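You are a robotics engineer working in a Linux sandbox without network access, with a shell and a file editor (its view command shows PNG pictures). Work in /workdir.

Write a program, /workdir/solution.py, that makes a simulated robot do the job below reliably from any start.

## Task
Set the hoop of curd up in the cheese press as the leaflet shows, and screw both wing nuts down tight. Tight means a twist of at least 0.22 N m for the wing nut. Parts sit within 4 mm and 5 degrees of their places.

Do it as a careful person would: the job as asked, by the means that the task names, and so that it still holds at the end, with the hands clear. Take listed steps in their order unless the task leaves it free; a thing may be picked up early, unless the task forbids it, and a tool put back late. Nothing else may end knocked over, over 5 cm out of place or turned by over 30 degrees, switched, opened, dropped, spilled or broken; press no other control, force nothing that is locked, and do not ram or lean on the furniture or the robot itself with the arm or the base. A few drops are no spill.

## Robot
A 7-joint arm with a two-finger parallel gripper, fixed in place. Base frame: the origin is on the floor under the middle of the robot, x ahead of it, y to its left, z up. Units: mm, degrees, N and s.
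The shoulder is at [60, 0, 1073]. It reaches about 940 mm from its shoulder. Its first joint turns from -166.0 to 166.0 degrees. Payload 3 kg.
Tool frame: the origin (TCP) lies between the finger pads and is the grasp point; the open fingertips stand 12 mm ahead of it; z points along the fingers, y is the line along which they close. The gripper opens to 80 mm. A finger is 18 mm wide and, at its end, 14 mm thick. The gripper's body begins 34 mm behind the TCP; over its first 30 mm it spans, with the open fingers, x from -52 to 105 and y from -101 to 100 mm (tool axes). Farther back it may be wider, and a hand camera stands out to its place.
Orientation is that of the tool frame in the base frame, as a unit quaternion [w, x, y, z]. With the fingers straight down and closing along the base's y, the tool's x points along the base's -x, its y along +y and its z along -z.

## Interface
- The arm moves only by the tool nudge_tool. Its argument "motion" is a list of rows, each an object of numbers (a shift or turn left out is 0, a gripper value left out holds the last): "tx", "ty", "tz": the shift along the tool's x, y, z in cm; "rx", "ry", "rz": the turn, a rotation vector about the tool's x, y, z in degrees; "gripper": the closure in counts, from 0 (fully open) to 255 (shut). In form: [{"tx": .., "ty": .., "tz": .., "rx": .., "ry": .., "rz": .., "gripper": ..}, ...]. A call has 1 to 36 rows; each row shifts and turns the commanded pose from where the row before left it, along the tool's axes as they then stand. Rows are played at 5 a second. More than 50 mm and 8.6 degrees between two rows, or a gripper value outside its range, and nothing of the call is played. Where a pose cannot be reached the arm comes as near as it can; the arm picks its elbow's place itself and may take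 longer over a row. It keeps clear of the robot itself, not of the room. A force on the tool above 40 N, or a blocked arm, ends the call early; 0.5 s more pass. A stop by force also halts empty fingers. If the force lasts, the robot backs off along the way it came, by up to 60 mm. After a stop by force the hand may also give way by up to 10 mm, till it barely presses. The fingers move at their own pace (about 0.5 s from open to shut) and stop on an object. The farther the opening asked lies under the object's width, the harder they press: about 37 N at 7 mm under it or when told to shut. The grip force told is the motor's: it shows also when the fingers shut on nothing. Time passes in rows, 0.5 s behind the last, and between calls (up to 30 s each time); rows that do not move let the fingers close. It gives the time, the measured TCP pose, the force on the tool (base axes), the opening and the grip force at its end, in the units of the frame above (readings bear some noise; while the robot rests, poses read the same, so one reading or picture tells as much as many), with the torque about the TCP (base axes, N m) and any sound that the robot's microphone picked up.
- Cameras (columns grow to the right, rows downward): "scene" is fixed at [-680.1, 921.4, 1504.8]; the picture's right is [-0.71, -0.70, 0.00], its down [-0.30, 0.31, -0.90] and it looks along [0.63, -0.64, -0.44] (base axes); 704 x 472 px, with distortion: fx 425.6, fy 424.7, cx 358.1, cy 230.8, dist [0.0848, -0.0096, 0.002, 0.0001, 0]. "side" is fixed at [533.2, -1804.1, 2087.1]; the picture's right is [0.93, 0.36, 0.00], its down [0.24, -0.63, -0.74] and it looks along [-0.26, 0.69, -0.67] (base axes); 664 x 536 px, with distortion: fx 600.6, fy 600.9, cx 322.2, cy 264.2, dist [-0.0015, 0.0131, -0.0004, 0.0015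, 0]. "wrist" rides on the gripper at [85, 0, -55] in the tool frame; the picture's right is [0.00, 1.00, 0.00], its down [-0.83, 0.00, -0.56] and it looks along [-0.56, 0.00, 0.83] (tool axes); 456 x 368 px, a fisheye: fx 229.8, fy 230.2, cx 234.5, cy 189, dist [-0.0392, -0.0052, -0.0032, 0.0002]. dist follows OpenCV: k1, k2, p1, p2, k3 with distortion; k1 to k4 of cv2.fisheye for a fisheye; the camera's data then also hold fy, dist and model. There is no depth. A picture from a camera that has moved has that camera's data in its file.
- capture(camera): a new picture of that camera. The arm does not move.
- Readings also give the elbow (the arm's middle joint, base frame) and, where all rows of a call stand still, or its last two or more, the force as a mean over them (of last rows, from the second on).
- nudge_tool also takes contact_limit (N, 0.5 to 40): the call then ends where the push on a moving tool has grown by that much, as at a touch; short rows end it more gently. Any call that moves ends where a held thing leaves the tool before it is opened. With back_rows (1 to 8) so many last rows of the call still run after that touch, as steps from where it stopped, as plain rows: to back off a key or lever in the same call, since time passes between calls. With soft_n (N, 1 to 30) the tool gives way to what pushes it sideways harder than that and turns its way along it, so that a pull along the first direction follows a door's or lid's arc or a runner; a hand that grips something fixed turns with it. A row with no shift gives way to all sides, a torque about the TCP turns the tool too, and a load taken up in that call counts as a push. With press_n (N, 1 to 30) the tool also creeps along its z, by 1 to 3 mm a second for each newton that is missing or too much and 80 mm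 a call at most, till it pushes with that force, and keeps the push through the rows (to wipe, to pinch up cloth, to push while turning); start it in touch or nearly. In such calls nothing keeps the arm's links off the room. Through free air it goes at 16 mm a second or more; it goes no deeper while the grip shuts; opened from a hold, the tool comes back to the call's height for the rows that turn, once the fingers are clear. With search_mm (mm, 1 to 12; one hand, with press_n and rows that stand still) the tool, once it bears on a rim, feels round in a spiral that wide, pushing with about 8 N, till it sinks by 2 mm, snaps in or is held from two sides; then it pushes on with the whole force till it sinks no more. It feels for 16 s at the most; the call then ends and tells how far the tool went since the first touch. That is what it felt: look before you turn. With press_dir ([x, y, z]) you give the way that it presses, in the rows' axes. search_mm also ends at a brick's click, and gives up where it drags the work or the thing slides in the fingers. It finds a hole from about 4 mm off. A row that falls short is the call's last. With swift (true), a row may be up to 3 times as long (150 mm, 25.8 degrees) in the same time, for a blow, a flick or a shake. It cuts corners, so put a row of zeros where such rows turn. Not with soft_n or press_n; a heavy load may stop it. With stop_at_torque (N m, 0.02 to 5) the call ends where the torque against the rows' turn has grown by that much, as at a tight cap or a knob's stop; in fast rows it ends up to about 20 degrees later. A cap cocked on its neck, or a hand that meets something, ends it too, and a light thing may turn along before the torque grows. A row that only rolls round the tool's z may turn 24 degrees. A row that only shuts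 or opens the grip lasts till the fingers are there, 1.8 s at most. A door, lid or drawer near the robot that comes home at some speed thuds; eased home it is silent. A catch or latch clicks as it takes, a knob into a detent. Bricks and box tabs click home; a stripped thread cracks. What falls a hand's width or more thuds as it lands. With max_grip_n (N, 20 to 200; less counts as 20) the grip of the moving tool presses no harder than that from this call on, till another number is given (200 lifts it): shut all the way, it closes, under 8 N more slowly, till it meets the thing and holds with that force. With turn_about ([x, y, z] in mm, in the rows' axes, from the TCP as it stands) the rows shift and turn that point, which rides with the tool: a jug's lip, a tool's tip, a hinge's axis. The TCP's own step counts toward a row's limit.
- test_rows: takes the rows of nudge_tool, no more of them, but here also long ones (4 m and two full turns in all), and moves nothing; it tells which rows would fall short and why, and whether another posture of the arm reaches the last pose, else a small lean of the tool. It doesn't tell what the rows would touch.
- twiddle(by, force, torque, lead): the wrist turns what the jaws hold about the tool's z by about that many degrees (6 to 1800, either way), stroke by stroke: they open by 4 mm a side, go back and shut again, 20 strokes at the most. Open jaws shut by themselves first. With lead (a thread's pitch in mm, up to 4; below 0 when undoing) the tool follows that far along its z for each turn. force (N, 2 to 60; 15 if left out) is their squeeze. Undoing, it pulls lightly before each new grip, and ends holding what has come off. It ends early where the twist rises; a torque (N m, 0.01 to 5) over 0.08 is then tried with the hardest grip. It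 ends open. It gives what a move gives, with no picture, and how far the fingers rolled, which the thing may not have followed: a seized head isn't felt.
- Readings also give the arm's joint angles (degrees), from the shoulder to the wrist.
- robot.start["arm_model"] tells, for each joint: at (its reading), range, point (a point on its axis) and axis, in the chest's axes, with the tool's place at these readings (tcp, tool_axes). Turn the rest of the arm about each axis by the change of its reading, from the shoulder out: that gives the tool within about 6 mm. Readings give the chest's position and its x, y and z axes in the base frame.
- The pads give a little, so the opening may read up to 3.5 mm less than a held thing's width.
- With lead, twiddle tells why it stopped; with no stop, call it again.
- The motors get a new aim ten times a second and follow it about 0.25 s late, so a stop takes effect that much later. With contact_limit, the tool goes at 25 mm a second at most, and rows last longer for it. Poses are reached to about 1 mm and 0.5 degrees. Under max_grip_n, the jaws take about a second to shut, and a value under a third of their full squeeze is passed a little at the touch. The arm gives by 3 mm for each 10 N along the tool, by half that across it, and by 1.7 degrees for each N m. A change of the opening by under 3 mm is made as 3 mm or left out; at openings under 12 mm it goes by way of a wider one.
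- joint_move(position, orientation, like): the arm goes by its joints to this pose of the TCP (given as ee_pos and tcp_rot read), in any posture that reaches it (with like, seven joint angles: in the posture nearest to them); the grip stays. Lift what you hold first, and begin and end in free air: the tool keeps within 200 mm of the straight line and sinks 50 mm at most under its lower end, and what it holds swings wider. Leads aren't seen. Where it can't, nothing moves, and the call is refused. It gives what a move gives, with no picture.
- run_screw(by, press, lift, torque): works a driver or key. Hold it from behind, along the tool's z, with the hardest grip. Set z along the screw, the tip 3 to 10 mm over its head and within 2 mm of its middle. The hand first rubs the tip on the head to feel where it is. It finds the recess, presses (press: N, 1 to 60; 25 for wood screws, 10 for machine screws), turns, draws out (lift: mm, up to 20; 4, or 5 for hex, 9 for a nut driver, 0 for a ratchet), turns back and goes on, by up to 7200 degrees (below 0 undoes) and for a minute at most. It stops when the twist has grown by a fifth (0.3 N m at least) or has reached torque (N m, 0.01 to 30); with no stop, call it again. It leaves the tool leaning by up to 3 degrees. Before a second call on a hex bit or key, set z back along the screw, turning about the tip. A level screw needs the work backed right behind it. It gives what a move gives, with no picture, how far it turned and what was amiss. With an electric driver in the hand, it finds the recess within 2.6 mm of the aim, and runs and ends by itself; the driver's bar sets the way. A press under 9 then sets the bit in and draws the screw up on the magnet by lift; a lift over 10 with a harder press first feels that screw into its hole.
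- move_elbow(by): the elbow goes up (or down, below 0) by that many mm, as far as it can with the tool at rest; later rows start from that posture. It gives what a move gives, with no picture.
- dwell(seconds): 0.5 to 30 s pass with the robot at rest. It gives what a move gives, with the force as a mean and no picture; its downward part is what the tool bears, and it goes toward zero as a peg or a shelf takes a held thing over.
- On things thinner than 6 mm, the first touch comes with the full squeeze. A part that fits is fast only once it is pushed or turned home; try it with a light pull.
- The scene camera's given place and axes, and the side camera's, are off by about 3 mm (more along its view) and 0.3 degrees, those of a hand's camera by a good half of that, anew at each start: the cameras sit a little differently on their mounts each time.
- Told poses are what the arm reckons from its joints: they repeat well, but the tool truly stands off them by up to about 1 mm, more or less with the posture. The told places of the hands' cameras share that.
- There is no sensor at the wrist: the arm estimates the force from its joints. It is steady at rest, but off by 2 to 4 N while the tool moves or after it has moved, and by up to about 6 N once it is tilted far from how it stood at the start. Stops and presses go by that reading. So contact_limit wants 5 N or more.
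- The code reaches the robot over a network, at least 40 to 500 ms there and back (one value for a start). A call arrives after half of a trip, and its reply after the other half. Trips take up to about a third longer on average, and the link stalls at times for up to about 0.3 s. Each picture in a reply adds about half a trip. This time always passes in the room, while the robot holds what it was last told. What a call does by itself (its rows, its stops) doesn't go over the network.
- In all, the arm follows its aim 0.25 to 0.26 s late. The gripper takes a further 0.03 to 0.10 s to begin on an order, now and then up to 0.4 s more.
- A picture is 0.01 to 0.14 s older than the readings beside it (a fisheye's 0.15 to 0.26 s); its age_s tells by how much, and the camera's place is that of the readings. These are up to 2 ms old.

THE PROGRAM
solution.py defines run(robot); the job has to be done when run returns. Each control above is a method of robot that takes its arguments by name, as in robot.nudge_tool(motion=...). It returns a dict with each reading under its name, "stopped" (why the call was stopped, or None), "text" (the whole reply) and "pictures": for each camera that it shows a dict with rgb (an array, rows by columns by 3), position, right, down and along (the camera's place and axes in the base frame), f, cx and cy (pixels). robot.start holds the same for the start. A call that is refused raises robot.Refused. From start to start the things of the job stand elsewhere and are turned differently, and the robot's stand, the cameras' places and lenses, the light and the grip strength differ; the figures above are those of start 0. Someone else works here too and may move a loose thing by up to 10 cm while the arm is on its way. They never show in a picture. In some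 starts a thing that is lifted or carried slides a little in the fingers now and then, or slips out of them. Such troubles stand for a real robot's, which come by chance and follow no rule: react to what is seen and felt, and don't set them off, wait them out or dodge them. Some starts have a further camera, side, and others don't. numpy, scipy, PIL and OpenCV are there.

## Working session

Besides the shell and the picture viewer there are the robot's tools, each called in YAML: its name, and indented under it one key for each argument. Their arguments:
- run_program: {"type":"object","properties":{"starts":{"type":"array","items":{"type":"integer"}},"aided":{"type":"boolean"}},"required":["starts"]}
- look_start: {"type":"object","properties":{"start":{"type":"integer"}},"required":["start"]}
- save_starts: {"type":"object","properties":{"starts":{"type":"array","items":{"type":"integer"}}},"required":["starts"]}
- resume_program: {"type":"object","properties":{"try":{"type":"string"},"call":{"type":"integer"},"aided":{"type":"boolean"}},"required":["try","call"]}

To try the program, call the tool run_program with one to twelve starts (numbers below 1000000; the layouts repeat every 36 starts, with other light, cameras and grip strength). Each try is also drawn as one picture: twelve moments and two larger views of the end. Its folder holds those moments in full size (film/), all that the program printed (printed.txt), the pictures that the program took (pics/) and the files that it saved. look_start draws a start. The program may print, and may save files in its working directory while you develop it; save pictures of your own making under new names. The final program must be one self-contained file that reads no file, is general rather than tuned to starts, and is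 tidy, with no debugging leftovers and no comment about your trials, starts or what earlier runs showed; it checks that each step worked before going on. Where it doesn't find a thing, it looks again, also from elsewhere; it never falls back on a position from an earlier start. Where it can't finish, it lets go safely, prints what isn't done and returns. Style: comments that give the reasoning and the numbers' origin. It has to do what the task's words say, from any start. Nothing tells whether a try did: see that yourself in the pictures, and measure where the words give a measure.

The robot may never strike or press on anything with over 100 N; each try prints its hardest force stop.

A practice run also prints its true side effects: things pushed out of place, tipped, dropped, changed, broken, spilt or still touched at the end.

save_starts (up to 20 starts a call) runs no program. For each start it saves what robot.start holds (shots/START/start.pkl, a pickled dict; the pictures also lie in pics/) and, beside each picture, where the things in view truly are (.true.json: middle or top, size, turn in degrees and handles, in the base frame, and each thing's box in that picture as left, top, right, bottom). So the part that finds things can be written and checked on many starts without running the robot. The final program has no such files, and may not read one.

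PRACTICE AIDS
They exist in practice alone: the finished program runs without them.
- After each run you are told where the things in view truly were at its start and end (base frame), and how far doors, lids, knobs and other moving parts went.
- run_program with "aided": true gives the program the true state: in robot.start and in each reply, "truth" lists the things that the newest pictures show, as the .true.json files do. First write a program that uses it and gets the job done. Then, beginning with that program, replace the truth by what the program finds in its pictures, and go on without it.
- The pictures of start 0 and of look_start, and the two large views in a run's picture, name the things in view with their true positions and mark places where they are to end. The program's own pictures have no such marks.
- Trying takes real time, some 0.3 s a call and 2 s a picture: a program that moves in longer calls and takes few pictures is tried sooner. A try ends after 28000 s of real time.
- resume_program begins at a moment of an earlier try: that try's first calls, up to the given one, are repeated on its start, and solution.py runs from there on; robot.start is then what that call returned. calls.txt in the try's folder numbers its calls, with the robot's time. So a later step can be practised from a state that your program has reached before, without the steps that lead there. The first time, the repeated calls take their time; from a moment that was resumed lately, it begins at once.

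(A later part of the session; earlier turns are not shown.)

```bash
cd /workdir && cat src/10_geometry.py src/20_parts.py
```

```text
import itertools

import cv2
import numpy as np
from scipy.spatial import cKDTree
from scipy.spatial.transform import Rotation

X, Y, Z = np.eye(3)


# ---------------------------------------------------------------- geometry

def unit(v):
    v = np.asarray(v, float)
    return v / (np.linalg.norm(v, axis=-1, keepdims=True) + 1e-12)


def norm(v):
    return float(np.linalg.norm(v))


def turn(axis, degrees):
    return Rotation.from_rotvec(unit(axis) * degrees, degrees=True).as_matrix()


def rotvec(R):
    return Rotation.from_matrix(R).as_rotvec(degrees=True)


def from_rotvec(v):
    return Rotation.from_rotvec(v, degrees=True).as_matrix()


def angle(a, b):
    return float(np.degrees(np.arccos(np.clip(unit(a) @ unit(b), -1, 1))))


def swing(a, b):
    """The smallest rotation that takes direction a to direction b."""
    axis = np.cross(a, b)
    if norm(axis) < 1e-9:
        axis = np.cross(a, X if abs(unit(a)[0]) < 0.9 else Y)
    return turn(axis, angle(a, b))


def heading(v):
    return float(np.degrees(np.arctan2(v[1], v[0])))


def level(v):
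    return np.array([v[0], v[1], 0.0])


class Pose:
    """A place p and a rotation R; @ chains poses or maps points."""

    def __init__(self, p=(0, 0, 0), R=np.eye(3)):
        self.p, self.R = np.array(p, float), np.array(R, float)

    def __matmul__(self, other):
        if isinstance(other, Pose):
            return Pose(self.R @ other.p + self.p, self.R @ other.R)
        return np.asarray(other, float) @ self.R.T + self.p

    def __add__(self, shift):
        return Pose(self.p + shift, self.R)

    def inv(self):
        return Pose(-self.R.T @ self.p, self.R.T)

    def moved(self, d):
        """Shifted by d[:3] and turned about its own origin by the rotation vector d[3:]."""
        return Pose(self.p + d[:3], from_rotvec(d[3:]) @ self.R)

    def toward(self, other, share):
        return self.moved(share * self.gap_to(other))

    def gap_to(self, other):
        return np.r_[other.p - self.p, rotvec(other.R @ self.R.T)]

    @property
    def axis(self):
        return self.R[:, 2]


class Solid:
    """A flat outline that is either spun about z (as r, z pairs) or given a thickness along z."""

    CELL = 0.25     # mm per cell of the outline's raster

    def __init__(self, outline, depth=None, at=Pose(), faint=()):
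        self.outline, self.depth, self.at, self.faint = np.array(outline, float), depth, at, faint
        self.to_local = at.inv()
        ahead = np.roll(self.outline, -1, 0)
        area = np.sum(self.outline[:, 0] * ahead[:, 1] - self.outline[:, 1] * ahead[:, 0])
        self.normals = unit((ahead - self.outline)[:, ::-1] * [1, -1]) * np.sign(area)
        low, high = self.outline.min(0), self.outline.max(0)
        self.origin = low - 2 * self.CELL
        cells = (self.outline - self.origin) / self.CELL
        self.raster = np.zeros(np.ceil(cells.max(0)[::-1]).astype(int) + 3, np.uint8)
        cv2.fillPoly(self.raster, [np.round(cells * 8).astype(np.int32)], 1, shift=3)
        if depth is None:
            self.low, self.high = np.array([-high[0], -high[0], low[1]]), np.array([high[0], high[0], high[1]])
        else:
            self.low, self.high = np.r_[low, depth[0]], np.r_[high, depth[1]]

    def contains(self, q):
        """For points in the solid's own axes."""
        flat = (np.hypot(q[..., 0], q[..., 1]), q[..., 2]) if self.depth is None else (q[..., 0], q[..., 1])
        i, j = (np.clip((flat[k] - self.origin[k]) / self.CELL + 0.5, 0, self.raster.shape[1 - k] - 1).astype(int)
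                for k in (0, 1))
        return (self.raster[j, i] > 0) & (q[..., 2] >= self.low[2]) & (q[..., 2] <= self.high[2])

    def hides(self, eye, points):
        """Which points the solid hides from the eye: their rays are sampled where they cross its box."""
        eye, points = self.to_local @ eye, self.to_local @ points
        ray = eye - points + 1e-9
        a, b = (self.low - points) / ray, (self.high - points) / ray
        length = np.linalg.norm(ray, axis=1)
        first = np.maximum(np.minimum(a, b).max(1), 1.0 / length)    # a point doesn't hide itself
        last = np.minimum(np.maximum(a, b).min(1), 1)
        hidden = first < last
        if hidden.any():
            steps = int(np.clip(((last - first) * length)[hidden].max() / 0.8, 4, 120))
            t = first[hidden, None] + (last - first)[hidden, None] * np.linspace(0, 1, steps)
            hidden[hidden] = self.contains(points[hidden, None] + t[..., None] * ray[hidden, None]).any(1)
        return hidden

    def skin(self, step):
        """Points spread over the surface, and their outward normals."""
        found = []
        for a, b, n in zip(self.outline, np.roll(self.outline, -1, 0), self.normals):
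            for u, v in np.linspace(a, b, int(np.ceil(norm(b - a) / step)) + 1):
                if self.depth is not None:
                    z = np.linspace(*self.depth, int(np.ceil(np.ptp(self.depth) / step)) + 1)
                    found.append(np.c_[u + 0 * z, v + 0 * z, z, np.tile([n[0], n[1], 0], (len(z), 1))])
                elif max(a[0], b[0]) > 0:
                    t = np.linspace(0, 2 * np.pi, max(8, int(6.3 * u / step)), endpoint=False)
                    c, s = np.cos(t), np.sin(t)
                    found.append(np.c_[u * c, u * s, v + 0 * t, n[0] * c, n[0] * s, n[1] + 0 * t])
        if self.depth is not None:
            grid = np.mgrid[self.low[0]:self.high[0]:step, self.low[1]:self.high[1]:step].reshape(2, -1).T + step / 2
            for z, side in zip(self.depth, (-1, 1)):
                face = np.c_[grid, np.tile([z, 0, 0, side], (len(grid), 1))]
                found.append(face[self.contains(face[:, :3])])
        found = np.vstack(found)
        return self.at @ found[:, :3], found[:, 3:] @ self.at.R.T

    def edges(self, eye, step):
        """Points on the rims and outlines that may show from the eye, with their tangents.

        The third array holds the same points a hair off the surface, for the test of what is hidden."""
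        eye = self.to_local @ eye
        out, ahead, normals = self.outline, np.roll(self.outline, -1, 0), self.normals
        corners = unit(normals + np.roll(normals, 1, 0))
        found = []

        def line(a, b, off):
            count = max(1, int(norm(b - a) / step))
            points = a + (b - a) * ((np.arange(count) + 0.5) / count)[:, None]
            found.append((points, np.tile(unit(b - a), (count, 1)), points + 0.5 * off))

        for k, (a, b, n, c) in enumerate(zip(out, ahead, normals, corners)):
            if self.depth is None:
                if a[0] > 0 and k not in self.faint:
                    t = np.linspace(0, 2 * np.pi, max(12, int(6.3 * a[0] / step)), endpoint=False)
                    radial = np.c_[np.cos(t), np.sin(t), 0 * t]
                    points = a[0] * radial + a[1] * Z
                    found.append((points, np.cross(Z, radial), points + 0.5 * (c[0] * radial + c[1] * Z)))
                if n[0] > 0.5:
                    # The outline of a cone runs where its normal is square to the line of sight.
                    cosine = (a[0] - n[1] * (eye[2] - a[1]) / n[0]) / (np.hypot(eye[0], eye[1]) + 1e-9)
                    for side in (-1, 1) if abs(cosine) < 1 else ():
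                        t = np.arctan2(eye[1], eye[0]) + side * np.arccos(cosine)
                        radial = np.array([np.cos(t), np.sin(t), 0])
                        line(a[0] * radial + a[1] * Z, b[0] * radial + b[1] * Z, radial)
            else:
                for z, side in zip(self.depth, (-1, 1)):
                    line(np.r_[a, z], np.r_[b, z], unit(np.r_[n, side]))
                if n @ normals[k - 1] < 0.3:
                    line(np.r_[a, self.depth[0]], np.r_[a, self.depth[1]], np.r_[c, 0])
        points, tangents, lifted = (np.vstack(column) for column in zip(*found))
        return self.at @ points, tangents @ self.at.R.T, self.at @ lifted


def box(x, y, z):
    return Solid([(x[0], y[0]), (x[1], y[0]), (x[1], y[1]), (x[0], y[1])], depth=z)


def tube(outer, inner, low, high, x=0.0, y=0.0):
    return Solid([(inner, low), (outer, low), (outer, high), (inner, high)], at=Pose((x, y, 0)))


# ---------------------------------------------------------------- the parts
# Sizes in mm, measured by fitting these shapes to close pictures. Each part's origin is the
# middle of its underside as it sits in the press.

class Kind:
    """The shape and the colour class that all parts of one name share."""

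    def __init__(self, name, colour, solids, step=4.0):
        self.name, self.colour, self.solids = name, colour, solids
        self.skin, self.normals = (np.vstack(column) for column in zip(*(s.skin(step) for s in solids)))
        self.low, self.high = self.skin.min(0), self.skin.max(0)
        self.radius, self.height = self.high[0], self.high[2]
        self.middle = Z * self.height / 2


class Thing:
    def __init__(self, kind, pose):
        self.kind, self.pose = kind, pose

    @property
    def middle(self):
        return self.pose @ self.kind.middle

    @property
    def tilt(self):
        return angle(self.pose.axis, Z)


DECK = 22.6         # top of the press's wooden base
ROD_X = 82.35       # the rods stand this far from its middle
ROD_TOP = 220.0
CURD = 53.0         # top of the curd over the hoop's underside
BOARD_THICK = 12.0
PEGS = [(150, -35), (205, -35), (150, 25), (205, 25)]   # in the board's axes; the collars come on two
WING = [(8, 3), (15.5, 7), (21.5, 12.5), (23.5, 17), (22.3, 21), (18, 23), (13.5, 21.7), (9.5, 17), (6, 10.5)]

BASE = Kind("press base", "dark wood",
            [box((-105, 105), (-62, 62), (0, DECK))]
            + [tube(3.9, 0, DECK + 6, ROD_TOP, x) for x in (-ROD_X, ROD_X)]
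            + [tube(2.5, 0, DECK, DECK + 11, x, y) for x in (-42, 42) for y in (-42, 42)], step=5)
PAN = Kind("drip pan", "plain", [Solid([(0, 0), (52, 0), (57.2, 17), (55.4, 17), (51, 2), (0, 2)])], step=5)
CUP = Kind("drain cup", "blue", [Solid([(0, 0), (48.7, 0), (48.7, 28), (45.8, 28), (45.8, 3), (0, 3)])], step=5)
HOOP = Kind("hoop", "plain", [Solid([(0, 0), (44.4, 0), (44.4, 90), (42.1, 90), (42.1, CURD), (0, CURD)])], step=5)
FOLLOWER = Kind("follower", "light wood", [Solid([(0, 0), (40.5, 0), (40.5, 13.2), (11.3, 13.2), (11.3, 40), (0, 40)])])
BLOCK = Kind("pusher block", "dark wood", [tube(21.8, 0, 0, 36)])
BAR = Kind("cross bar", "dark wood",
           [box((-100, 100), (-15, 15), (0, 18))] + [tube(4.6, 0, 17.9, 18, x) for x in (-ROD_X, ROD_X)])
SPRING = Kind("spring", "red", [tube(8.8, 5.4, 0, 30)], step=3)
COLLAR = Kind("collar", "brass", [tube(12, 4.6, 0, 8)], step=3)
NUT = Kind("wing nut", "plain",
           [Solid([(4, 0), (10, 0), (9, 10.5), (4, 10.5)])]
           + [Solid(np.multiply(WING, [side, 1]), depth=(-2.1, 2.1), at=Pose(R=turn(X, 90))) for side in (-1, 1)], step=3)
BOARD = Kind("board", "mat", [box((-330, 330), (-150, 150), (-BOARD_THICK, 0))]
             + [tube(4, 0, 0, 18, x, y) for x, y in PEGS], step=8)
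# The leaflet leans back behind the board. This slab is larger than it and stands a little before it.
LEAFLET = Kind("leaflet", "plain", [Solid([(-310, 0), (240, 0), (240, 340), (-310, 340)], depth=(-1, 0),
                                          at=Pose((0, 163, -BOARD_THICK), turn(X, 54)))], step=12)
```

```bash
cd /workdir && cat src/30_arm.py src/40_room.py
```

```text
# ---------------------------------------------------------------- the arm

OPEN = 80.0


class Trouble(Exception):
    """A step didn't go as meant; the caller looks again and decides."""


def spin(axis, degrees):
    """Rotations about x, y or z (0, 1, 2) for one angle or an array of them."""
    t = np.radians(degrees)
    R = np.zeros(np.shape(t) + (3, 3))
    i, j = (axis + 1) % 3, (axis + 2) % 3
    R[..., axis, axis], R[..., i, i], R[..., j, j], R[..., j, i], R[..., i, j] = 1, np.cos(t), np.cos(t), np.sin(t), -np.sin(t)
    return R


class Chain:
    """The arm's kinematics, to foresee its reach and where its links will be.

    The links' lengths are those of arm_model, written for the arm stretched straight up."""

    UPPER, FORE, HAND = np.array([82.5, 0, 316]), np.array([-82.5, 0, 384]), np.array([-88, 0, 207])

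    def __init__(self, start):
        model = start["arm_model"]
        self.shoulder = np.add(start["chest position"], model["point"][0])
        self.range = np.array(model["range"]) + [4, -4]
        # The elbow is straight at 27 degrees, and an arm that has passed that point doesn't come back.
        self.range[3, 0] = 36

    def forward(self, q):
        """The tool's pose, and a point on each joint's axis and that axis."""
        R, p, points, axes = np.eye(3), self.shoulder, np.empty((7, 3)), np.empty((7, 3))
        for i, link in enumerate((None, None, self.UPPER, self.FORE, None, self.HAND, None)):
            points[i], axes[i] = p, R[:, 2 - i % 2]
            R = R @ spin(2 - i % 2, q[i])
            p = p if link is None else p + R @ link
        return Pose(p, R), points, axes

    def allowed(self, q):
        return np.all((q > self.range[:, 0]) & (q < self.range[:, 1]), axis=-1)

    def postures(self, tool):
        """Elbow-up joint angles for a pose, in closed form for every 6 degrees of the last joint."""
        q7 = np.arange(self.range[6, 0] + 3, self.range[6, 1], 6.0)
        V = tool.R @ spin(2, -q7)
        e = np.einsum("nij,ni->nj", V, self.shoulder - tool.p + V @ self.HAND)    # wrist to shoulder
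        a, b = norm(self.UPPER), norm(self.FORE)
        with np.errstate(invalid="ignore"):
            q4 = angle(self.UPPER, self.FORE) + np.degrees(np.arccos(((e ** 2).sum(1) - a * a - b * b) / (2 * a * b)))
            d = -self.FORE - spin(1, -q4) @ self.UPPER      # the same line in the forearm's axes
            q6 = np.degrees(np.arctan2(e[:, 0], -e[:, 2]) - np.arccos(-d[:, 2] / np.hypot(e[:, 0], e[:, 2])))
        f = np.einsum("nij,nj->ni", spin(1, q6), e)
        q5 = (np.degrees(np.arctan2(d[:, 1], d[:, 0]) - np.arctan2(f[:, 1], f[:, 0])) + 180) % 360 - 180
        U = V @ spin(1, -q6) @ spin(2, -q5) @ spin(1, -q4)
        side = np.sign(-U[:, 2, 0])
        q123 = np.degrees([np.arctan2(side * U[:, 1, 2], side * U[:, 0, 2]), side * np.arccos(np.clip(U[:, 2, 2], -1, 1)),
                           np.arctan2(side * U[:, 2, 1], -side * U[:, 2, 0])])
        q = np.c_[q123.T, q4, q5, q6, q7]
        return q[self.allowed(q) & (np.abs(q[:, 2]) < 75) & (np.abs(q[:, 4]) < 130)]

    def follow(self, q, goal):
        """Joints for a pose near that of q, by least joint motion as the arm itself does; None if out of range."""
        for _ in range(8):
            tool, points, axes = self.forward(q)
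            gap = tool.gap_to(goal)
            if np.abs(gap).max() < 0.3:
                return q if self.allowed(q) else None
            jacobian = np.vstack([np.radians(np.cross(axes, tool.p - points).T), axes.T])
            step = jacobian.T @ np.linalg.solve(jacobian @ jacobian.T + 1e-4 * np.eye(6), gap)
            q = q + step * min(1, 20 / np.abs(step).max())
        return None

    def stretch(self, tool):
        """How near the wrist can be to the shoulder for this pose."""
        line = self.shoulder - (tool.p - self.HAND[2] * tool.axis)
        along = line @ tool.axis
        return np.hypot(along, norm(line - along * tool.axis) + self.HAND[0])

    def reaches(self, tool):
        return self.stretch(tool) < 717     # the span of the arm with the elbow at its limit

    def balls(self, q):
        """Balls that cover the forearm and the wrist, which bulges 130 mm to one side."""
        _, points, axes = self.forward(q)
        wrist, fore, side, roll = points[4], axes[4], axes[5], axes[6]
        head = points[6] - self.HAND[2] * roll
        centres = [wrist, wrist + 40 * side, wrist + 80 * side, wrist + 85 * side - 55 * fore,
                   wrist + 80 * side - 110 * fore, wrist + 55 * side - 165 * fore, wrist - 220 * fore,
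                   wrist - 290 * fore, (wrist + head) / 2, head - 30 * roll, head + 15 * roll, head + 55 * roll]
        return np.array(centres), np.array([56, 60, 55, 45, 42, 48, 62, 62, 54, 52, 50, 48])


def between(a, b, way=0, mm=45.0, degrees=8.0, ease=False):
    """Poses from a to b. The turn is split into one about the vertical and a tilt, so that what
    hangs level stays level; way adds a whole turn to go round the other side."""
    x, y, z, w = Rotation.from_matrix(b.R @ a.R.T).as_quat(canonical=True)
    yaw = 2 * np.degrees(np.arctan2(z, w))
    tilt = rotvec(turn(Z, -yaw) @ b.R @ a.R.T)
    yaw -= 360 * np.sign(yaw) * way
    count = max(1, int(np.ceil(max(norm(b.p - a.p) / mm, np.hypot(yaw, norm(tilt)) / degrees))))
    steps = np.ones(count)
    if ease and count > 1:
        steps = np.r_[0.5, steps[1:], 0.5]
    return [Pose(a.p + s * (b.p - a.p), turn(Z, s * yaw) @ from_rotvec(s * tilt) @ a.R)
            for s in np.cumsum(steps) / steps.sum()]


class Arm:
    """Turns poses into rows and keeps the newest readings."""

    def __init__(self, robot):
        self.robot, self.chain = robot, Chain(robot.start)
        self.read(robot.start)
        self.aim = self.tool    # rows count from the commanded pose, which the arm misses by up to 1 mm

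    def read(self, reply):
        w, x, y, z = reply["tcp_rot"]
        self.tool = Pose(reply["ee_pos"], Rotation.from_quat([x, y, z, w]).as_matrix())
        self.q, self.gap = np.array(reply["joint angles"]), reply["finger_gap"]
        self.force, self.torque = np.array(reply["wrist_force"]), np.array(reply["ft_torque"])
        self.stopped, self.reply = reply["stopped"], reply

    def play(self, poses, **options):
        """Go through the poses. True if nothing stopped the arm."""
        for first in range(0, len(poses), 36):
            rows = []
            for pose in poses[first:first + 36]:
                step = self.aim.inv() @ pose
                rows.append(dict(zip(("tx", "ty", "tz", "rx", "ry", "rz"), np.r_[step.p / 10, rotvec(step.R)].tolist())))
                self.aim = pose
            self.read(self.robot.nudge_tool(motion=rows, **options))
            miss = self.tool.gap_to(self.aim)
            if self.stopped or "press_n" in options or norm(miss[:3]) > 12 or norm(miss[3:]) > 6:
                self.aim = self.tool
                return not self.stopped and "press_n" in options
        return True

    def line(self, goal, mm=20.0, degrees=8.0, **options):
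        return self.play(between(self.aim, goal, mm=mm, degrees=degrees, ease=True), **options)

    def travel(self, steps):
        """Carry out a plan of Room.plan."""
        for step in steps:
            if isinstance(step, list):
                done = self.play(step)
            else:
                goal = self.chain.forward(step)[0]
                x, y, z, w = Rotation.from_matrix(goal.R).as_quat().tolist()
                try:
                    self.read(self.robot.joint_move(position=goal.p.tolist(), orientation=[w, x, y, z], like=step.tolist()))
                except self.robot.Refused as refusal:
                    raise Trouble(f"no change of posture: {refusal}") from None
                done = not self.stopped
                self.aim = goal if done else self.tool
            if not done:
                raise Trouble(f"stopped on the way: {self.stopped or 'out of reach'}")

    def settle(self, goal, mm=0.35, degrees=0.35):
        """The joints stick within about a millimetre of their aim: shift the aim till the reading fits."""
        for _ in range(6):
            miss = self.tool.gap_to(goal)
            if norm(miss[:2]) < mm and abs(miss[2]) < 2 * mm and norm(miss[3:]) < degrees:
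                break
            self.line(self.aim.moved(0.8 * miss))

    def jaws(self, gap, **options):
        closure = int(round(255 * (1 - np.clip(gap, 0, OPEN) / OPEN)))
        self.read(self.robot.nudge_tool(motion=[{"gripper": closure}], **options))

    def rest(self, seconds=0.5):
        self.read(self.robot.dwell(seconds=seconds))


# ---------------------------------------------------------------- keeping clear

CAMERA = Pose((85, 0, -55), turn(Y, -34.2))


def hand_boxes(gap):
    """(frame, low, high, margin) of the boxes that cover the hand, in the tool's axes."""
    boxes = [(Pose(), (-23, -102, -70), (23, 102, -34), 3.0),        # body, slim toward the fingers
             (Pose(), (-33, -104, -150), (33, 104, -70), 4.0),
             (Pose(), (-52, -18, -88), (-20, 18, -45), 3.0),         # the box on its back
             (Pose(), (20, -8, -110), (90, 8, -68), 3.0),            # camera stalk
             (CAMERA, (-15, -16, -30), (15, 16, 1), 4.0)]
    for inner, outer, top, bottom in ((0, 14.5, -5, 12), (4, 21, -15, -5), (9, 26.5, -35, -15)):
        a, b = gap / 2 + inner, gap / 2 + outer
        boxes += [(Pose(), (-9.5, a, top), (9.5, b, bottom), 0.5), (Pose(), (-9.5, -b, top), (9.5, -a, bottom), 0.5)]
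    return boxes


class Body:
    """The hand at one opening, with what it holds."""

    def __init__(self, gap, held=None):
        boxes = hand_boxes(gap)
        self.frames = np.array([b[0].R for b in boxes])
        self.centres = np.array([b[0] @ (np.add(b[1], b[2]) / 2) for b in boxes])
        self.halves = np.array([np.subtract(b[2], b[1]) / 2 for b in boxes])
        self.margins = np.array([b[3] for b in boxes])
        self.corners = np.array([b[0] @ list(itertools.product(*zip(b[1], b[2]))) for b in boxes])
        self.load = None if held is None else held.pose @ held.kind.skin[::3]
        self.low, self.high = self.corners.min((0, 1)) - 25, self.corners.max((0, 1)) + 25


class Room:
    """What the arm has to keep clear of, as a cloud of points over a table and a board."""

    def __init__(self, chain, board, things):
        self.chain, self.to_board, self.top = chain, board.pose.inv(), board.pose.p[2]
        pegs_and_rim = (BOARD.skin[:, 2] > 0) | (BOARD.skin[:, 2] == 0) & (BOARD.normals[:, 2] == 0)
        self.cloud = np.vstack([board.pose @ BOARD.skin[pegs_and_rim], board.pose @ LEAFLET.skin]
                               + [t.pose @ t.kind.skin for t in things])
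        self.tree = cKDTree(self.cloud)

    def floor(self, points):
        """Height of the board or the table under the points."""
        q = self.to_board @ points
        return self.top - BOARD_THICK * ((np.abs(q[..., 0]) > 330) | (np.abs(q[..., 1]) > 150))

    def hand_room(self, tool, body):
        """Least distance from the hand and its load to anything, less each piece's margin; 25 at most."""
        corners = tool @ body.corners
        room = min(25.0, ((corners[..., 2] - self.floor(corners)).min(1) - body.margins).min())
        near = (self.cloud - tool.p) @ tool.R
        near = near[((near > body.low) & (near < body.high)).all(1)]
        if len(near) and room > 0:
            out = np.abs((near - body.centres[:, None]) @ body.frames) - body.halves[:, None]
            distance = np.sqrt((np.maximum(out, 0) ** 2).sum(2)) + np.minimum(out.max(2), 0)
            room = min(room, (distance.min(1) - body.margins).min())
        if body.load is not None and room > 0:
            load = tool @ body.load
            room = min(room, (load[:, 2] - self.floor(load)).min(),
                       self.tree.query(load, distance_upper_bound=30)[0].min() - 3)
        return room

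    def arm_room(self, q):
        """As hand_room, for the links. Their place is foreseen to about 8 mm."""
        centres, radii = self.chain.balls(q)
        return (np.minimum(self.tree.query(centres, distance_upper_bound=120)[0], centres[:, 2] - self.top) - radii).min() - 8

    def trace(self, q, poses):
        """The joints at the end of the poses, or None if one is out of reach or a link would touch."""
        for pose in poses:
            last, q = q, self.chain.follow(q, pose)
            if q is None or np.abs(q - last).max() > 45 or self.arm_room(q) < 0:
                return None
        return q

    def rise(self, pose, z):
        """Corners that lead up to height z, drawing in toward the shoulder if the arm is stretched."""
        up = top = pose + Z * max(0, z - pose.p[2])
        while self.chain.stretch(top) > max(708, self.chain.stretch(pose)):
            top = top + 10 * unit(level(self.chain.shoulder - top.p))
        return [top] if top is up else [pose.toward(up, 0.5), top]

    def routes(self, a, b):
        """Lists of corner poses from a to b, the shortest first: over the top, or round the press's front."""
        def in_front(pose):
            return pose + self.to_board.R[1] * min(0, -130 - (self.to_board @ pose.p)[1])

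        ways = [[b]]
        for z in self.top + np.array([90, 130, 180, 240, 270, 310, 360, 420]):
            up, down = self.rise(a, z), self.rise(b, z)[::-1] + [b]
            out, back = in_front(up[-1]), in_front(down[0])
            via = self.to_board.inv() @ (0, -200, z - self.top)
            ways += [up + middle + down for middle in ([], [out], [back], [out, back], [Pose(via, a.R), Pose(via, b.R)])]
        lengths = [sum(norm(v.p - u.p) + 10 for u, v in zip([a] + way, way)) for way in ways]
        return [ways[i] for i in np.argsort(lengths)]

    def route(self, q, a, b, body, spare=10.0):
        """Poses that lead from a to b with room to spare, and the joints there; or None."""
        at_a, at_b = (min(spare, self.hand_room(end, body) - 0.5) for end in (a, b))
        if at_b < 0:
            return None

        def free(pose):
            need = min(spare, at_a + 0.2 * norm(pose.p - a.p), at_b + 0.2 * norm(pose.p - b.p))
            return self.chain.reaches(pose) and self.hand_room(pose, body) >= need

        failed = 0
        for corners in self.routes(a, b):
            legs = [(u, v) for u, v in zip([a] + corners, corners) if norm(u.gap_to(v)) > 0.01]
            for way in (0, 1):
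                ways = [way * (norm(u.gap_to(v)[3:]) > 20) for u, v in legs]
                if way and not any(ways):
                    continue
                poses = [p for (u, v), w in zip(legs, ways) for p in between(u, v, w, ease=True)]
                roll = q[6] + sum(rotvec(u.R.T @ v.R)[2] for u, v in zip([a] + poses, poses)) \
                    + heading(b.p - self.chain.shoulder) - heading(a.p - self.chain.shoulder)
                if not self.chain.range[6, 0] - 40 < roll < self.chain.range[6, 1] + 40:
                    continue
                fine = [p for u, v in zip([a] + poses, poses) for p in (u.toward(v, 0.33), u.toward(v, 0.67), v)]
                if all(map(free, fine[::7])) and all(map(free, fine)):
                    end = self.trace(q, poses)
                    if end is not None:
                        return poses, end
                    failed += 1
                    if failed > 14:
                        return None
        return None

    def posture(self, tool):
        """The joint angles that suit a pose best and their cost, or None."""
        limits = self.chain.range
        costs = [(0.06 * abs(q[2]) - 0.4 * min(room, 15) + 0.15 * max(0, 20 - np.minimum(q - limits[:, 0], limits[:, 1] - q).min()), q)
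                 for q in self.chain.postures(tool) for room in [self.arm_room(q)] if room > 0]
        return min(costs, key=lambda c: c[0], default=None)

    def hub(self, pose):
        """An upright pose in free air before the press, 70 mm higher than the rods, turned like pose."""
        x = np.clip((self.to_board @ pose.p)[0], -120, 120)
        return Pose(self.to_board.inv() @ (x, -150, ROD_TOP + 70), swing(pose.axis, -Z) @ pose.R)

    def plan(self, q, start, legs, body):
        """How to get to legs[0] such that the straight moves through the other legs work too.

        Returns a list of steps (lists of poses, or joint angles to swing to), or None. The arm's own
        choice of elbow is tried first; an empty hand may also change its posture at the hub."""
        onward = [p for u, v in zip(legs, legs[1:]) for p in between(u, v, mm=20)]
        direct = self.route(q, start, legs[0], body)
        end = direct and self.trace(direct[1], onward)
        if end is not None and (abs(end[2]) < 45 or body.load is not None):
            return [direct[0]]
        best = self.posture(legs[-1]) if body.load is None else None
        q_there = best and self.trace(best[1], ([legs[0]] + onward)[::-1])
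        back = q_there is not None and self.route(q_there, legs[0], self.hub(legs[0]), body)
        out = back and self.route(q, start, self.hub(start), body)
        if out:
            return [out[0], back[1], back[0][-2::-1] + [legs[0]]]
        return None if end is None else [direct[0]]
```

```bash
cd /workdir && cat dev/exp1.py dev/build.py dev/fake.py dev/truth.py
```

```text
import pickle,time
def run(robot):
    if 'arm_model' not in robot.start: robot.start['arm_model']=MODEL
    arm=Arm(robot); DOWN=np.diag([-1.,1,-1])
    def th(k,x,y,z=752,a=0): return Thing(k,Pose((x,y,z),turn(Z,a)))
    base=th(BASE,449.03,484.8,a=-45); board=Thing(BOARD,base.pose@Pose((0,-40,0)))
    pan=th(PAN,346.06,637.3);cup=th(CUP,226.6,503.7);hoop=th(HOOP,186.07,650.9);foll=th(FOLLOWER,674.95,322.1);block=th(BLOCK,647.05,226.1)
    bar=th(BAR,378.13,357.1,a=-45);s1=th(SPRING,565,251);s2=th(SPRING,593,468);c1=th(COLLAR,541,287,764);c2=th(COLLAR,502,325,764);n1=th(NUT,624,147,740,88);n2=th(NUT,767,290,740,159)
    things=[base,pan,cup,hoop,foll,block,bar,s1,s2,c1,c2,n1,n2]; count=[0]
    def log(s): print(f"{s}: t{arm.reply['time_s']} p{(base.pose.inv()@arm.tool.p).round(1)} gap{arm.gap} g{arm.reply['grasp_force']} F{arm.force} T{arm.torque} stop={arm.stopped}", [l for l in arm.reply['text'].split('\n') if 'sound' in l or 'heard' in l])
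    def snap(n):
        arm.rest(); r=robot.capture(camera='wrist'); pickle.dump(dict(r,ee=arm.tool.p,R=arm.tool.R,gap=arm.gap),open(f'{n}.pkl','wb'))
    def go(cands,gap,held=None,up=60,drop=None,skip=None):
        room=Room(arm.chain,board,[t for t in things if t is not skip]); t0=time.time()
        cands=[(c+norm(arm.tool.gap_to(g)[3:])*.03-min(room.hand_room(g,Body(gap)),8),g) for c,g in cands if arm.chain.reaches(g) and all(room.hand_room(g+Z*h,Body(gap))>0 for h in np.linspace(0,up,6))]
        for c,g in sorted(cands,key=lambda x:x[0])[:30]:
            r=room.posture(g) and room.plan(arm.q,arm.aim,[g+Z*up,g],Body(gap,held))
            if r:
                t0=time.time()-t0; arm.travel(r); print('plan',round(t0,1),'s',len(cands),[len(x) for x in r],arm.q.round(),r[1].round() if len(r)>1 else ''); return g
        pickle.dump((room,arm.q,arm.aim,cands,gap,held,up),open('np.pkl','wb')); raise Trouble(f'no plan {len(cands)}')
    def move(t,name,grasp,gap,goal,up,azs=range(0,360,15),pazs=range(0,360,15),pitches=(0,),release=None,lift=50,flip=False):
        arm.jaws(gap)
        g=go([(abs(p)*.3,t.pose@Pose(R=turn(Z,a))@Pose(grasp,turn(Z,180*flip)@DOWN@turn(Y,p))) for a in azs for p in pitches],gap)
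        snap(name+'_pre'); arm.line(g+Z*4,contact_limit=8); arm.settle(g); log(name+' at grasp')
        arm.jaws(0); log('closed'); snap(name+'_grip'); inh=Thing(t.kind,g.inv()@t.pose)
        arm.line(g+Z*lift); log('lifted')
        if goal is None: return inh
        g=go([(0,base.pose@Pose(goal,turn(Z,a))@inh.pose.inv()) for a in pazs],release or gap,inh,up=up,skip=t)
        arm.settle(g+Z*up); snap(name+'_over'); log('over')
        ok=arm.line(g+Z*-6,mm=3,contact_limit=6); log('touch'); print('   seat z',(base.pose.inv()@arm.tool@inh.pose).p.round(1)); snap(name+'_seat')
        t.pose=arm.tool@inh.pose
        if abs((base.pose.inv()@t.pose).p[2]-goal[2])>9:
            arm.play([arm.aim]*2,press_n=6,search_mm=4); log('search'); print(arm.reply['text'][:400])
            ok=arm.line(arm.aim+Z*(g.p[2]-6-arm.aim.p[2]),mm=3,contact_limit=6); log('touch2'); t.pose=arm.tool@inh.pose;print('   seat z',(base.pose.inv()@t.pose).p.round(1))
        if t.kind is NUT: return inh
        arm.jaws(release or gap); log('open'); arm.line(arm.aim+Z*50); snap(name+'_after'); log('up')
    move(pan,'pan',(0,54.5,17),24,(0,0,DECK),25,pitches=(0,-10,10),release=12)
    move(cup,'cup',(0,47.3,30),24,(0,0,DECK+2),28,release=14)
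    move(hoop,'hoop',(0,43.2,84),24,(0,0,DECK+5),36,release=14)
    move(foll,'foll',(0,0,33),44,(0,0,DECK+58),48,release=32)
    move(block,'block',(0,0,30),62,(0,0,DECK+98),12,release=54)
    move(bar,'bar',(38,0,15.5),44,(0,0,DECK+134),72,azs=(0,),pazs=(0,180),flip=True,release=40)
    move(s1,'s1',(0,0,24),36,(ROD_X,0,DECK+152),53,release=28)
    move(s2,'s2',(0,0,24),30,(-ROD_X,0,DECK+152),53,release=28,pitches=(0,10,-10,15,20,25,-20,30),azs=range(0,360,7))
    move(c1,'c1',(0,0,10),44,(ROD_X,0,DECK+182),24,release=34)
    move(c2,'c2',(0,0,10),44,(-ROD_X,0,DECK+182),24,release=34)
    snap('end')
import sys,glob,pickle
"""build.py [extra files...] : concatenates src/*.py (+ extras) into solution.py"""
s=''.join(open(f).read() for f in sorted(glob.glob('/workdir/src/*.py')))
for f in sys.argv[1:]:
    t=open(f).read()
    if 'MODEL' in t and 'MODEL=' not in s: s+='\nMODEL='+repr(pickle.load(open('/workdir/shots/0/start.pkl','rb'))['arm_model'])+'\n'
    s+=t
open('/workdir/solution.py','w').write(s)
# kinematic stand-in for the robot, to catch crashes before a real try
import pickle,sys,os
import numpy as np
sys.path.insert(0,'/workdir'); import solution as S
class Fake:
    class Refused(Exception): pass
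    def __init__(s,n):
        s.start=pickle.load(open(f'/workdir/shots/{n}/start.pkl','rb')); s.a=S.Arm(s); s.T=s.a.tool; s.q=s.a.q; s.gap=80; s.t=0
    def rep(s):
        x,y,z,w=S.Rotation.from_matrix(s.T.R).as_quat()
        return {'ee_pos':s.T.p,'tcp_rot':[w,x,y,z],'joint angles':s.q,'finger_gap':s.gap,'wrist_force':[0,0,0],'ft_torque':[0,0,0],'stopped':None,'text':'','time_s':round(s.t,1),'grasp_force':0}
    def nudge_tool(s,motion,**k):
        assert len(motion)<=36
        for r in motion:
            p=np.array([r.get(c,0)*10 for c in('tx','ty','tz')]);v=np.array([r.get(c,0) for c in('rx','ry','rz')]); assert S.norm(p)<=50 and (S.norm(v)<=8.6 or S.norm(v[:2])<1e-6),(p,v)
            s.T=s.T@S.Pose(p,S.from_rotvec(v)); q=s.a.chain.follow(s.q,s.T); assert q is not None; s.q=q; s.t+=.2
            if 'gripper' in r: s.gap=80*(1-r['gripper']/255)
        s.t+=.6
        return s.rep()
    def joint_move(s,position,orientation,like):
        s.q=np.array(like); s.T=s.a.chain.forward(s.q)[0]; return s.rep()
    def dwell(s,seconds): return s.rep()
    def capture(s,camera): return {}
os.makedirs('/tmp/f',exist_ok=True); os.chdir('/tmp/f'); S.run(Fake(int(sys.argv[1])))
import json,glob,pickle,numpy as np
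def things(s):
    best=[]
    for f in glob.glob(f'/workdir/shots/{s}/pics/*.true.json'):
        for t in json.load(open(f))['things']:
            if not any(b['name']==t['name'] and np.allclose(b['centre'],t['centre'],atol=2) for b in best): best.append(t)
    return best
if __name__=='__main__':
    for s in range(36):
        T=things(s)
        b=[t for t in T if t['name']=='press base'][0]
        a=np.radians(b['yaw']);R=np.array([[np.cos(a),np.sin(a)],[-np.sin(a),np.cos(a)]])
        d=pickle.load(open(f'/workdir/shots/{s}/start.pkl','rb'))
        print(s,'base',b['centre'],b['yaw'],b['size'],b['foot_top_z'],'ee',d['ee_pos'],'robot in base', (R@(np.array([60,0])-b['centre'][:2])).round(), list(d['pictures']))
        print('    ', '; '.join(f"{t['name'].split()[-1]} {(R@(np.array(t['centre'][:2])-b['centre'][:2])).round().astype(int).tolist()} z{t['foot_top_z'][0]-b['foot_top_z'][0]:.0f} y{(t['yaw']-b['yaw']+180)%360-180:.0f} {[int(x) for x in t['size']] if s<4 else ''}" for t in T if t is not b))
```

run_program:
  starts: [0]
  aided: true

```text
start 0: the program crashed; ended at 74 s after 46 calls; force stops 1, the hardest at 40 N; side effects: press foot is still touched; picture: runs/006_start0/film.png
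truly, at the start (base frame, mm): press base middle [449.0, 485.0, 862.0], turned -45.0 degrees; drip pan middle [346.0, 637.0, 760.0], turned -45.0 degrees; drain cup middle [227.0, 504.0, 766.0], turned -26.0 degrees; cheese hoop middle [186.0, 651.0, 797.0], turned 125.0 degrees; follower disc middle [675.0, 322.0, 772.0], turned -45.0 degrees; pusher block middle [647.0, 226.0, 770.0], turned 116.0 degrees; cross bar middle [378.0, 357.0, 761.0], turned -45.0 degrees; press spring middle [593.0, 468.0, 767.0], turned 100.0 degrees; brass collar middle [502.0, 325.0, 768.0], turned -45.0 degrees; press spring middle [565.0, 251.0, 767.0], turned -48.0 degrees; brass collar middle [541.0, 287.0, 768.0], turned -45.0 degrees; wing nut middle [767.0, 290.0, 752.0], turned 159.0 degrees; wing nut middle [624.0, 147.0, 752.0], turned 88.0 degrees
truly, at the end (base frame, mm): press base middle [449.0, 485.0, 862.0], turned -45.0 degrees; drip pan middle [447.0, 484.0, 785.0], turned 76.0 degrees; drain cup middle [225.0, 502.0, 816.0], turned -26.0 degrees; cheese hoop middle [186.0, 651.0, 797.0], turned 125.0 degrees; follower disc middle [675.0, 322.0, 772.0], turned -45.0 degrees; pusher block middle [647.0, 226.0, 770.0], turned 116.0 degrees; cross bar middle [378.0, 357.0, 761.0], turned -45.0 degrees; press spring middle [593.0, 468.0, 767.0], turned 100.0 degrees; brass collar middle [502.0, 325.0, 768.0], turned -45.0 degrees; press spring middle [565.0, 251.0, 767.0], turned -48.0 degrees; brass collar middle [541.0, 287.0, 768.0], turned -45.0 degrees; wing nut middle [767.0, 290.0, 752.0], turned 159.0 degrees; wing nut middle [624.0, 147.0, 752.0], turned 88.0 degrees; parts board middle [421.0, 456.0, 755.0], turned -45.0 degrees; leaflet middle [579.0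, 681.0, 873.0], turned -42.0 degrees
 []
touch: t33.9 p[-15.  -52.8  56.6] gap4.6 g36.7 F[-1.1  0.3  1.7] T[ 0.15 -0.53 -0.12] stop=stopped in row 7: the force on the tool changed by as much as was asked; the commanded pose now lies on the row's line, as far along as the tool got []
   seat z [-0.8  0.2 40.7]
search: t52.0 p[-12.7 -54.1  47.5] gap5.4 g37.2 F[0.5 1.4 4.2] T[ 0.17 -0.75 -0.17] stop=None []
time_s: 52.0
ee_pos: [401.8, 455.5, 799.5]
tcp_rot: [-0.012, 0.871, -0.492, 0.005]
wrist_force: [0.5, 1.4, 4.2]
mean force: [-1.93, 0.51, 3.95]
ft_torque: [0.17, -0.75, -0.17]
finger_gap: 5.4
grasp_force: 37.2
joint angles: [25.9, 32.9, 25.5, 122.0, -29.0, 29.4, -47.9]
elbow: [255.1, 133.9, 1298.2]
joints allow a turn about the tool's z of: [220.0, -180.0]
the tool went since the first touch: [0.1
touch2: t53.5 p[-13.  -53.3  43.9] gap5.7 g37.6 F[-2.5 -1.2  4.6] T[ 0.23 -0.56  0.  ] stop=stopped in row 5: the force on the tool passed its limit at 40 N (the readings are from after the stop); the commanded pose is now the measured one []
   seat z [ 0.2  0.3 29.3]
open: t54.9 p[-13.2 -53.5  44. ] gap12.2 g0.0 F[-2.4  0.  -0.3] T[ 0.   -0.26 -0.13] stop=None []
up: t57.6 p[-12.6 -53.5  91.7] gap12.2 g0.1 F[-0.9  1.1 -0.8] T[-0.18 -0.17 -0.05] stop=None []
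plan 0.4 s 18 [9] [ 36.  20.  37. 137. -23.  30. -28.] 
cup at grasp: t70.5 p[-183.4 -190.    30.1] gap24.3 g0.1 F[-1.3  0.9  0.4] T[-0.05 -0.16  0.11] stop=None []
closed: t71.5 p[-183.2 -189.    30.1] gap1.9 g37.1 F[-0.9 -0.3 -0.2] T[-0.02 -0.02  0.  ] stop=None []
lifted: t74.2 p[-182.5 -190.4   80.8] gap1.9 g37.1 F[-1.2 -0.3 -0.8] T[ 0.03 -0.09  0.03] stop=None []
Traceback (most recent call last):
  File "solution.py", line 628, in run
    move(cup,'cup',(0,47.3,30),24,(0,0,DECK+2),28,release=14)
    ~~~~^^^^^^^^^^^^^^^^^^^^^^^^^^^^^^^^^^^^^^^^^^^^^^^^^^^^^
  File "solution.py", line 618, in move
    g=go([(0,base.pose@Pose(goal,turn(Z,a))@inh.pose.inv()) for a in pazs],release or gap,inh,up=up,skip=t)
  File "solution.py", line 610, in go
    pickle.dump((room,arm.q,arm.aim,cands,gap,held,up),open('np.pkl','wb')); raise Trouble(f'no plan {len(cands)}')
    ~~~~~~~~~~~^^^^^^^^^^^^^^^^^^^^^^^^^^^^^^^^^^^^^^^^^^^^^^^^^^^^^^^^^^^^
_pickle.PicklingError: Can't pickle <class '<run_path>.Room'>: import of module '<run_path>' failed
```

```bash
cd /workdir && cat runs/006_start0/printed.txt | head -40; ls runs/006_start0 runs/006_start0/pics; cat runs/006_start0/calls.txt | cut -c1-200
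```

```text
plan 0.7 s 18 [19] [ 58.  54.  13.  73. -13.  54.  74.] 
pan at grasp: t13.7 p[-219.4   73.7   17.1] gap24.0 g0.0 F[0.4 1.  1.5] T[-0.35 -0.19  0.05] stop=None []
closed: t14.7 p[-220.    72.2   17.6] gap6.2 g36.8 F[-1.1  1.6  2.9] T[-0.62 -0.24 -0.11] stop=None []
lifted: t17.4 p[-219.1   72.8   66.5] gap4.3 g37.0 F[-1.5  1.  -3.1] T[-0.32 -0.23  0.09] stop=None []
plan 1.9 s 10 [29] [ 25.  31.  27. 122. -26.  33. -49.] 
over: t31.7 p[-14.4 -53.   64.8] gap4.3 g37.8 F[-1.6 -0.1 -0.3] T[-0.11 -0.24 -0.09] stop=None []
touch: t33.9 p[-15.  -52.8  56.6] gap4.6 g36.7 F[-1.1  0.3  1.7] T[ 0.15 -0.53 -0.12] stop=stopped in row 7: the force on the tool changed by as much as was asked; the commanded pose now lies on the row's line, as far along as the tool got []
   seat z [-0.8  0.2 40.7]
search: t52.0 p[-12.7 -54.1  47.5] gap5.4 g37.2 F[0.5 1.4 4.2] T[ 0.17 -0.75 -0.17] stop=None []
time_s: 52.0
ee_pos: [401.8, 455.5, 799.5]
tcp_rot: [-0.012, 0.871, -0.492, 0.005]
wrist_force: [0.5, 1.4, 4.2]
mean force: [-1.93, 0.51, 3.95]
ft_torque: [0.17, -0.75, -0.17]
finger_gap: 5.4
grasp_force: 37.2
joint angles: [25.9, 32.9, 25.5, 122.0, -29.0, 29.4, -47.9]
elbow: [255.1, 133.9, 1298.2]
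joints allow a turn about the tool's z of: [220.0, -180.0]
the tool went since the first touch: [0.1
touch2: t53.5 p[-13.  -53.3  43.9] gap5.7 g37.6 F[-2.5 -1.2  4.6] T[ 0.23 -0.56  0.  ] stop=stopped in row 5: the force on the tool passed its limit at 40 N (the readings are from after the stop); the commanded pose is now the measured one []
   seat z [ 0.2  0.3 29.3]
open: t54.9 p[-13.2 -53.5  44. ] gap12.2 g0.0 F[-2.4  0.  -0.3] T[ 0.   -0.26 -0.13] stop=None []
up: t57.6 p[-12.6 -53.5  91.7] gap12.2 g0.1 F[-0.9  1.1 -0.8] T[-0.18 -0.17 -0.05] stop=None []
plan 0.4 s 18 [9] [ 36.  20.  37. 137. -23.  30. -28.] 
cup at grasp: t70.5 p[-183.4 -190.    30.1] gap24.3 g0.1 F[-1.3  0.9  0.4] T[-0.05 -0.16  0.11] stop=None []
closed: t71.5 p[-183.2 -189.    30.1] gap1.9 g37.1 F[-0.9 -0.3 -0.2] T[-0.02 -0.02  0.  ] stop=None []
lifted: t74.2 p[-182.5 -190.4   80.8] gap1.9 g37.1 F[-1.2 -0.3 -0.8] T[ 0.03 -0.09  0.03] stop=None []
Traceback (most recent call last):
  File "solution.py", line 628, in run
    move(cup,'cup',(0,47.3,30),24,(0,0,DECK+2),28,release=14)
    ~~~~^^^^^^^^^^^^^^^^^^^^^^^^^^^^^^^^^^^^^^^^^^^^^^^^^^^^^
  File "solution.py", line 618, in move
    g=go([(0,base.pose@Pose(goal,turn(Z,a))@inh.pose.inv()) for a in pazs],release or gap,inh,up=up,skip=t)
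  File "solution.py", line 610, in go
runs/006_start0:
calls.txt
cup_grip.pkl
cup_pre.pkl
film
film.png
np.pkl
pan_after.pkl
pan_grip.pkl
pan_over.pkl
pan_pre.pkl
pan_seat.pkl
pics
printed.txt
solution.py

runs/006_start0/pics:
000_scene.json
000_scene.png
000_side.json
000_side.png
000_wrist.json
000_wrist.png
005_wrist.json
005_wrist.png
014_wrist.json
014_wrist.png
027_wrist.json
027_wrist.png
030_wrist.json
030_wrist.png
038_wrist.json
038_wrist.png
043_wrist.json
043_wrist.png
054_wrist.json
054_wrist.png
1 1.2 s nudge_tool
2 6.3 s nudge_tool
3 7.5 s dwell
4 7.6 s capture
5 10.5 s nudge_tool
6 11.3 s nudge_tool
7 12.1 s nudge_tool
8 12.9 s nudge_tool
9 13.7 s nudge_tool
10 14.7 s nudge_tool
11 15.8 s dwell
12 15.9 s capture
13 17.4 s nudge_tool
14 25.6 s nudge_tool
15 26.4 s nudge_tool
16 27.2 s nudge_tool
17 28.1 s nudge_tool
18 29.0 s nudge_tool
19 29.8 s nudge_tool
20 30.6 s nudge_tool
21 31.7 s dwell
22 31.8 s capture
23 33.9 s nudge_tool
24 35.0 s dwell
25 35.1 s capture
26 52.0 s nudge_tool
27 53.5 s nudge_tool
28 54.9 s nudge_tool
29 56.5 s nudge_tool
30 57.6 s dwell
31 57.7 s capture
32 58.8 s nudge_tool
33 61.5 s nudge_tool
34 62.7 s dwell
35 62.8 s capture
36 65.7 s nudge_tool
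37 66.5 s nudge_tool
38 67.3 s nudge_tool
39 68.1 s nudge_tool
40 68.9 s nudge_tool
41 69.7 s nudge_tool
42 70.5 s nudge_tool
43 71.5 s nudge_tool
44 72.7 s dwell
45 72.8 s capture
46 74.2 s nudge_tool
```

View /workdir/runs/006_start0/film.png

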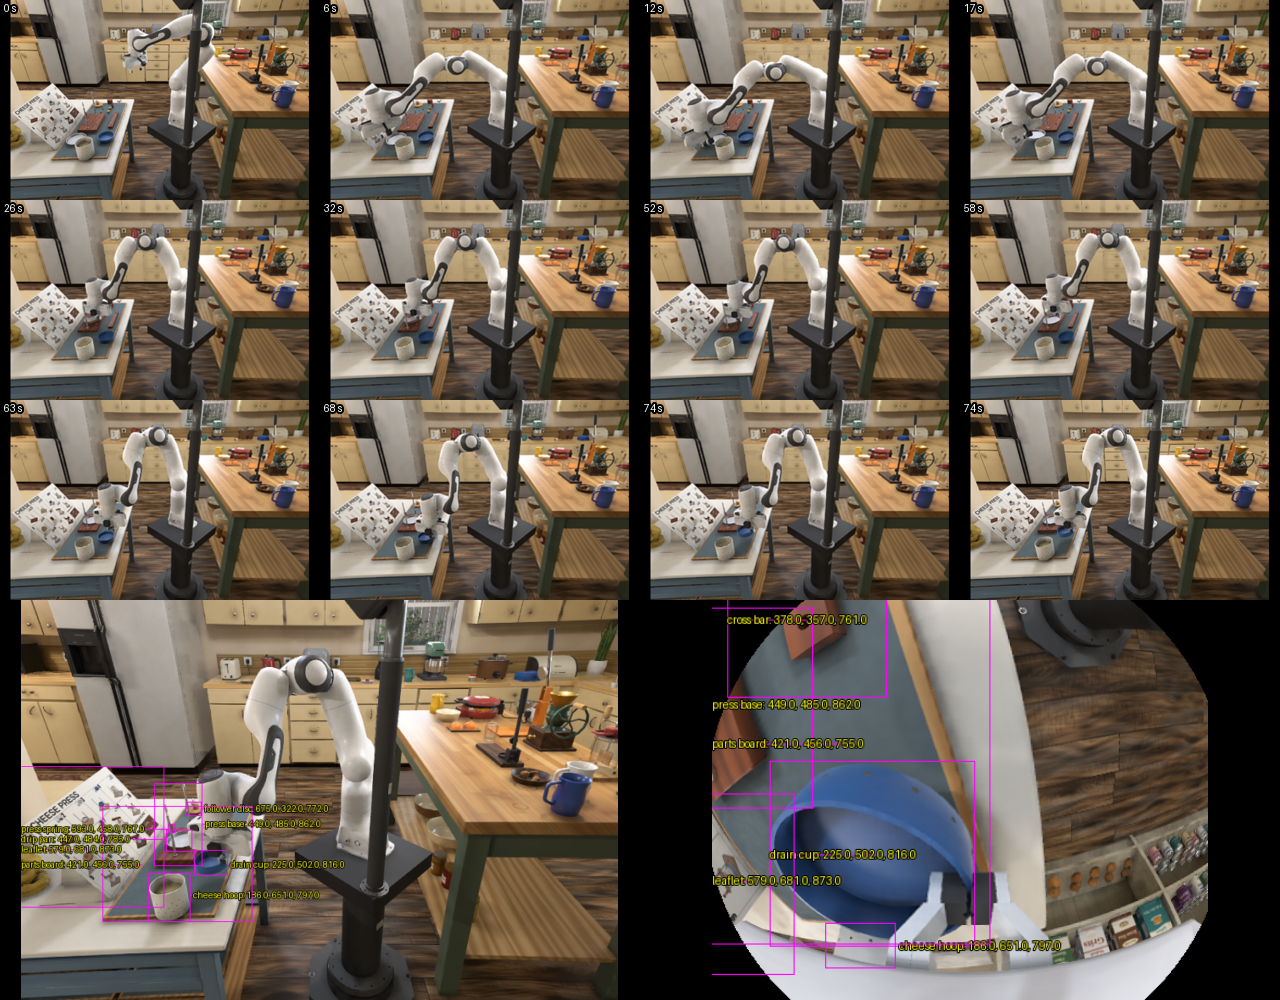

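```bash
cd /workdir && cat > dev/sheet.py <<'EOF'
import sys,pickle,cv2,numpy as np
"""sheet.py out.png scale cols files... (pkl with pictures, or png)"""
out,sc,cols=sys.argv[1],float(sys.argv[2]),int(sys.argv[3]); ims=[]
for f in sys.argv[4:]:
    if f.endswith('pkl'): im=pickle.load(open(f,'rb'))['pictures']['wrist']['rgb'][...,::-1].copy()
    else: im=cv2.imread(f)
    im=cv2.resize(im,None,fx=sc,fy=sc,interpolation=cv2.INTER_CUBIC); cv2.putText(im,f.split('/')[-1],(4,14),0,.5,(0,255,255),1); ims.append(im)
h=max(i.shape[0] for i in ims); w=max(i.shape[1] for i in ims)
ims=[cv2.copyMakeBorder(i,0,h-i.shape[0],0,w-i.shape[1],0) for i in ims]
while len(ims)%cols: ims.append(ims[0]*0)
cv2.imwrite(out,np.vstack([np.hstack(ims[i:i+cols]) for i in range(0,len(ims),cols)]))
EOF
R=runs/006_start0; python3 dev/sheet.py view/a.png 1.4 3 $R/pan_pre.pkl $R/pan_grip.pkl $R/pan_over.pkl $R/pan_seat.pkl $R/pan_after.pkl $R/cup_grip.pkl
```

```text
(no output)
```

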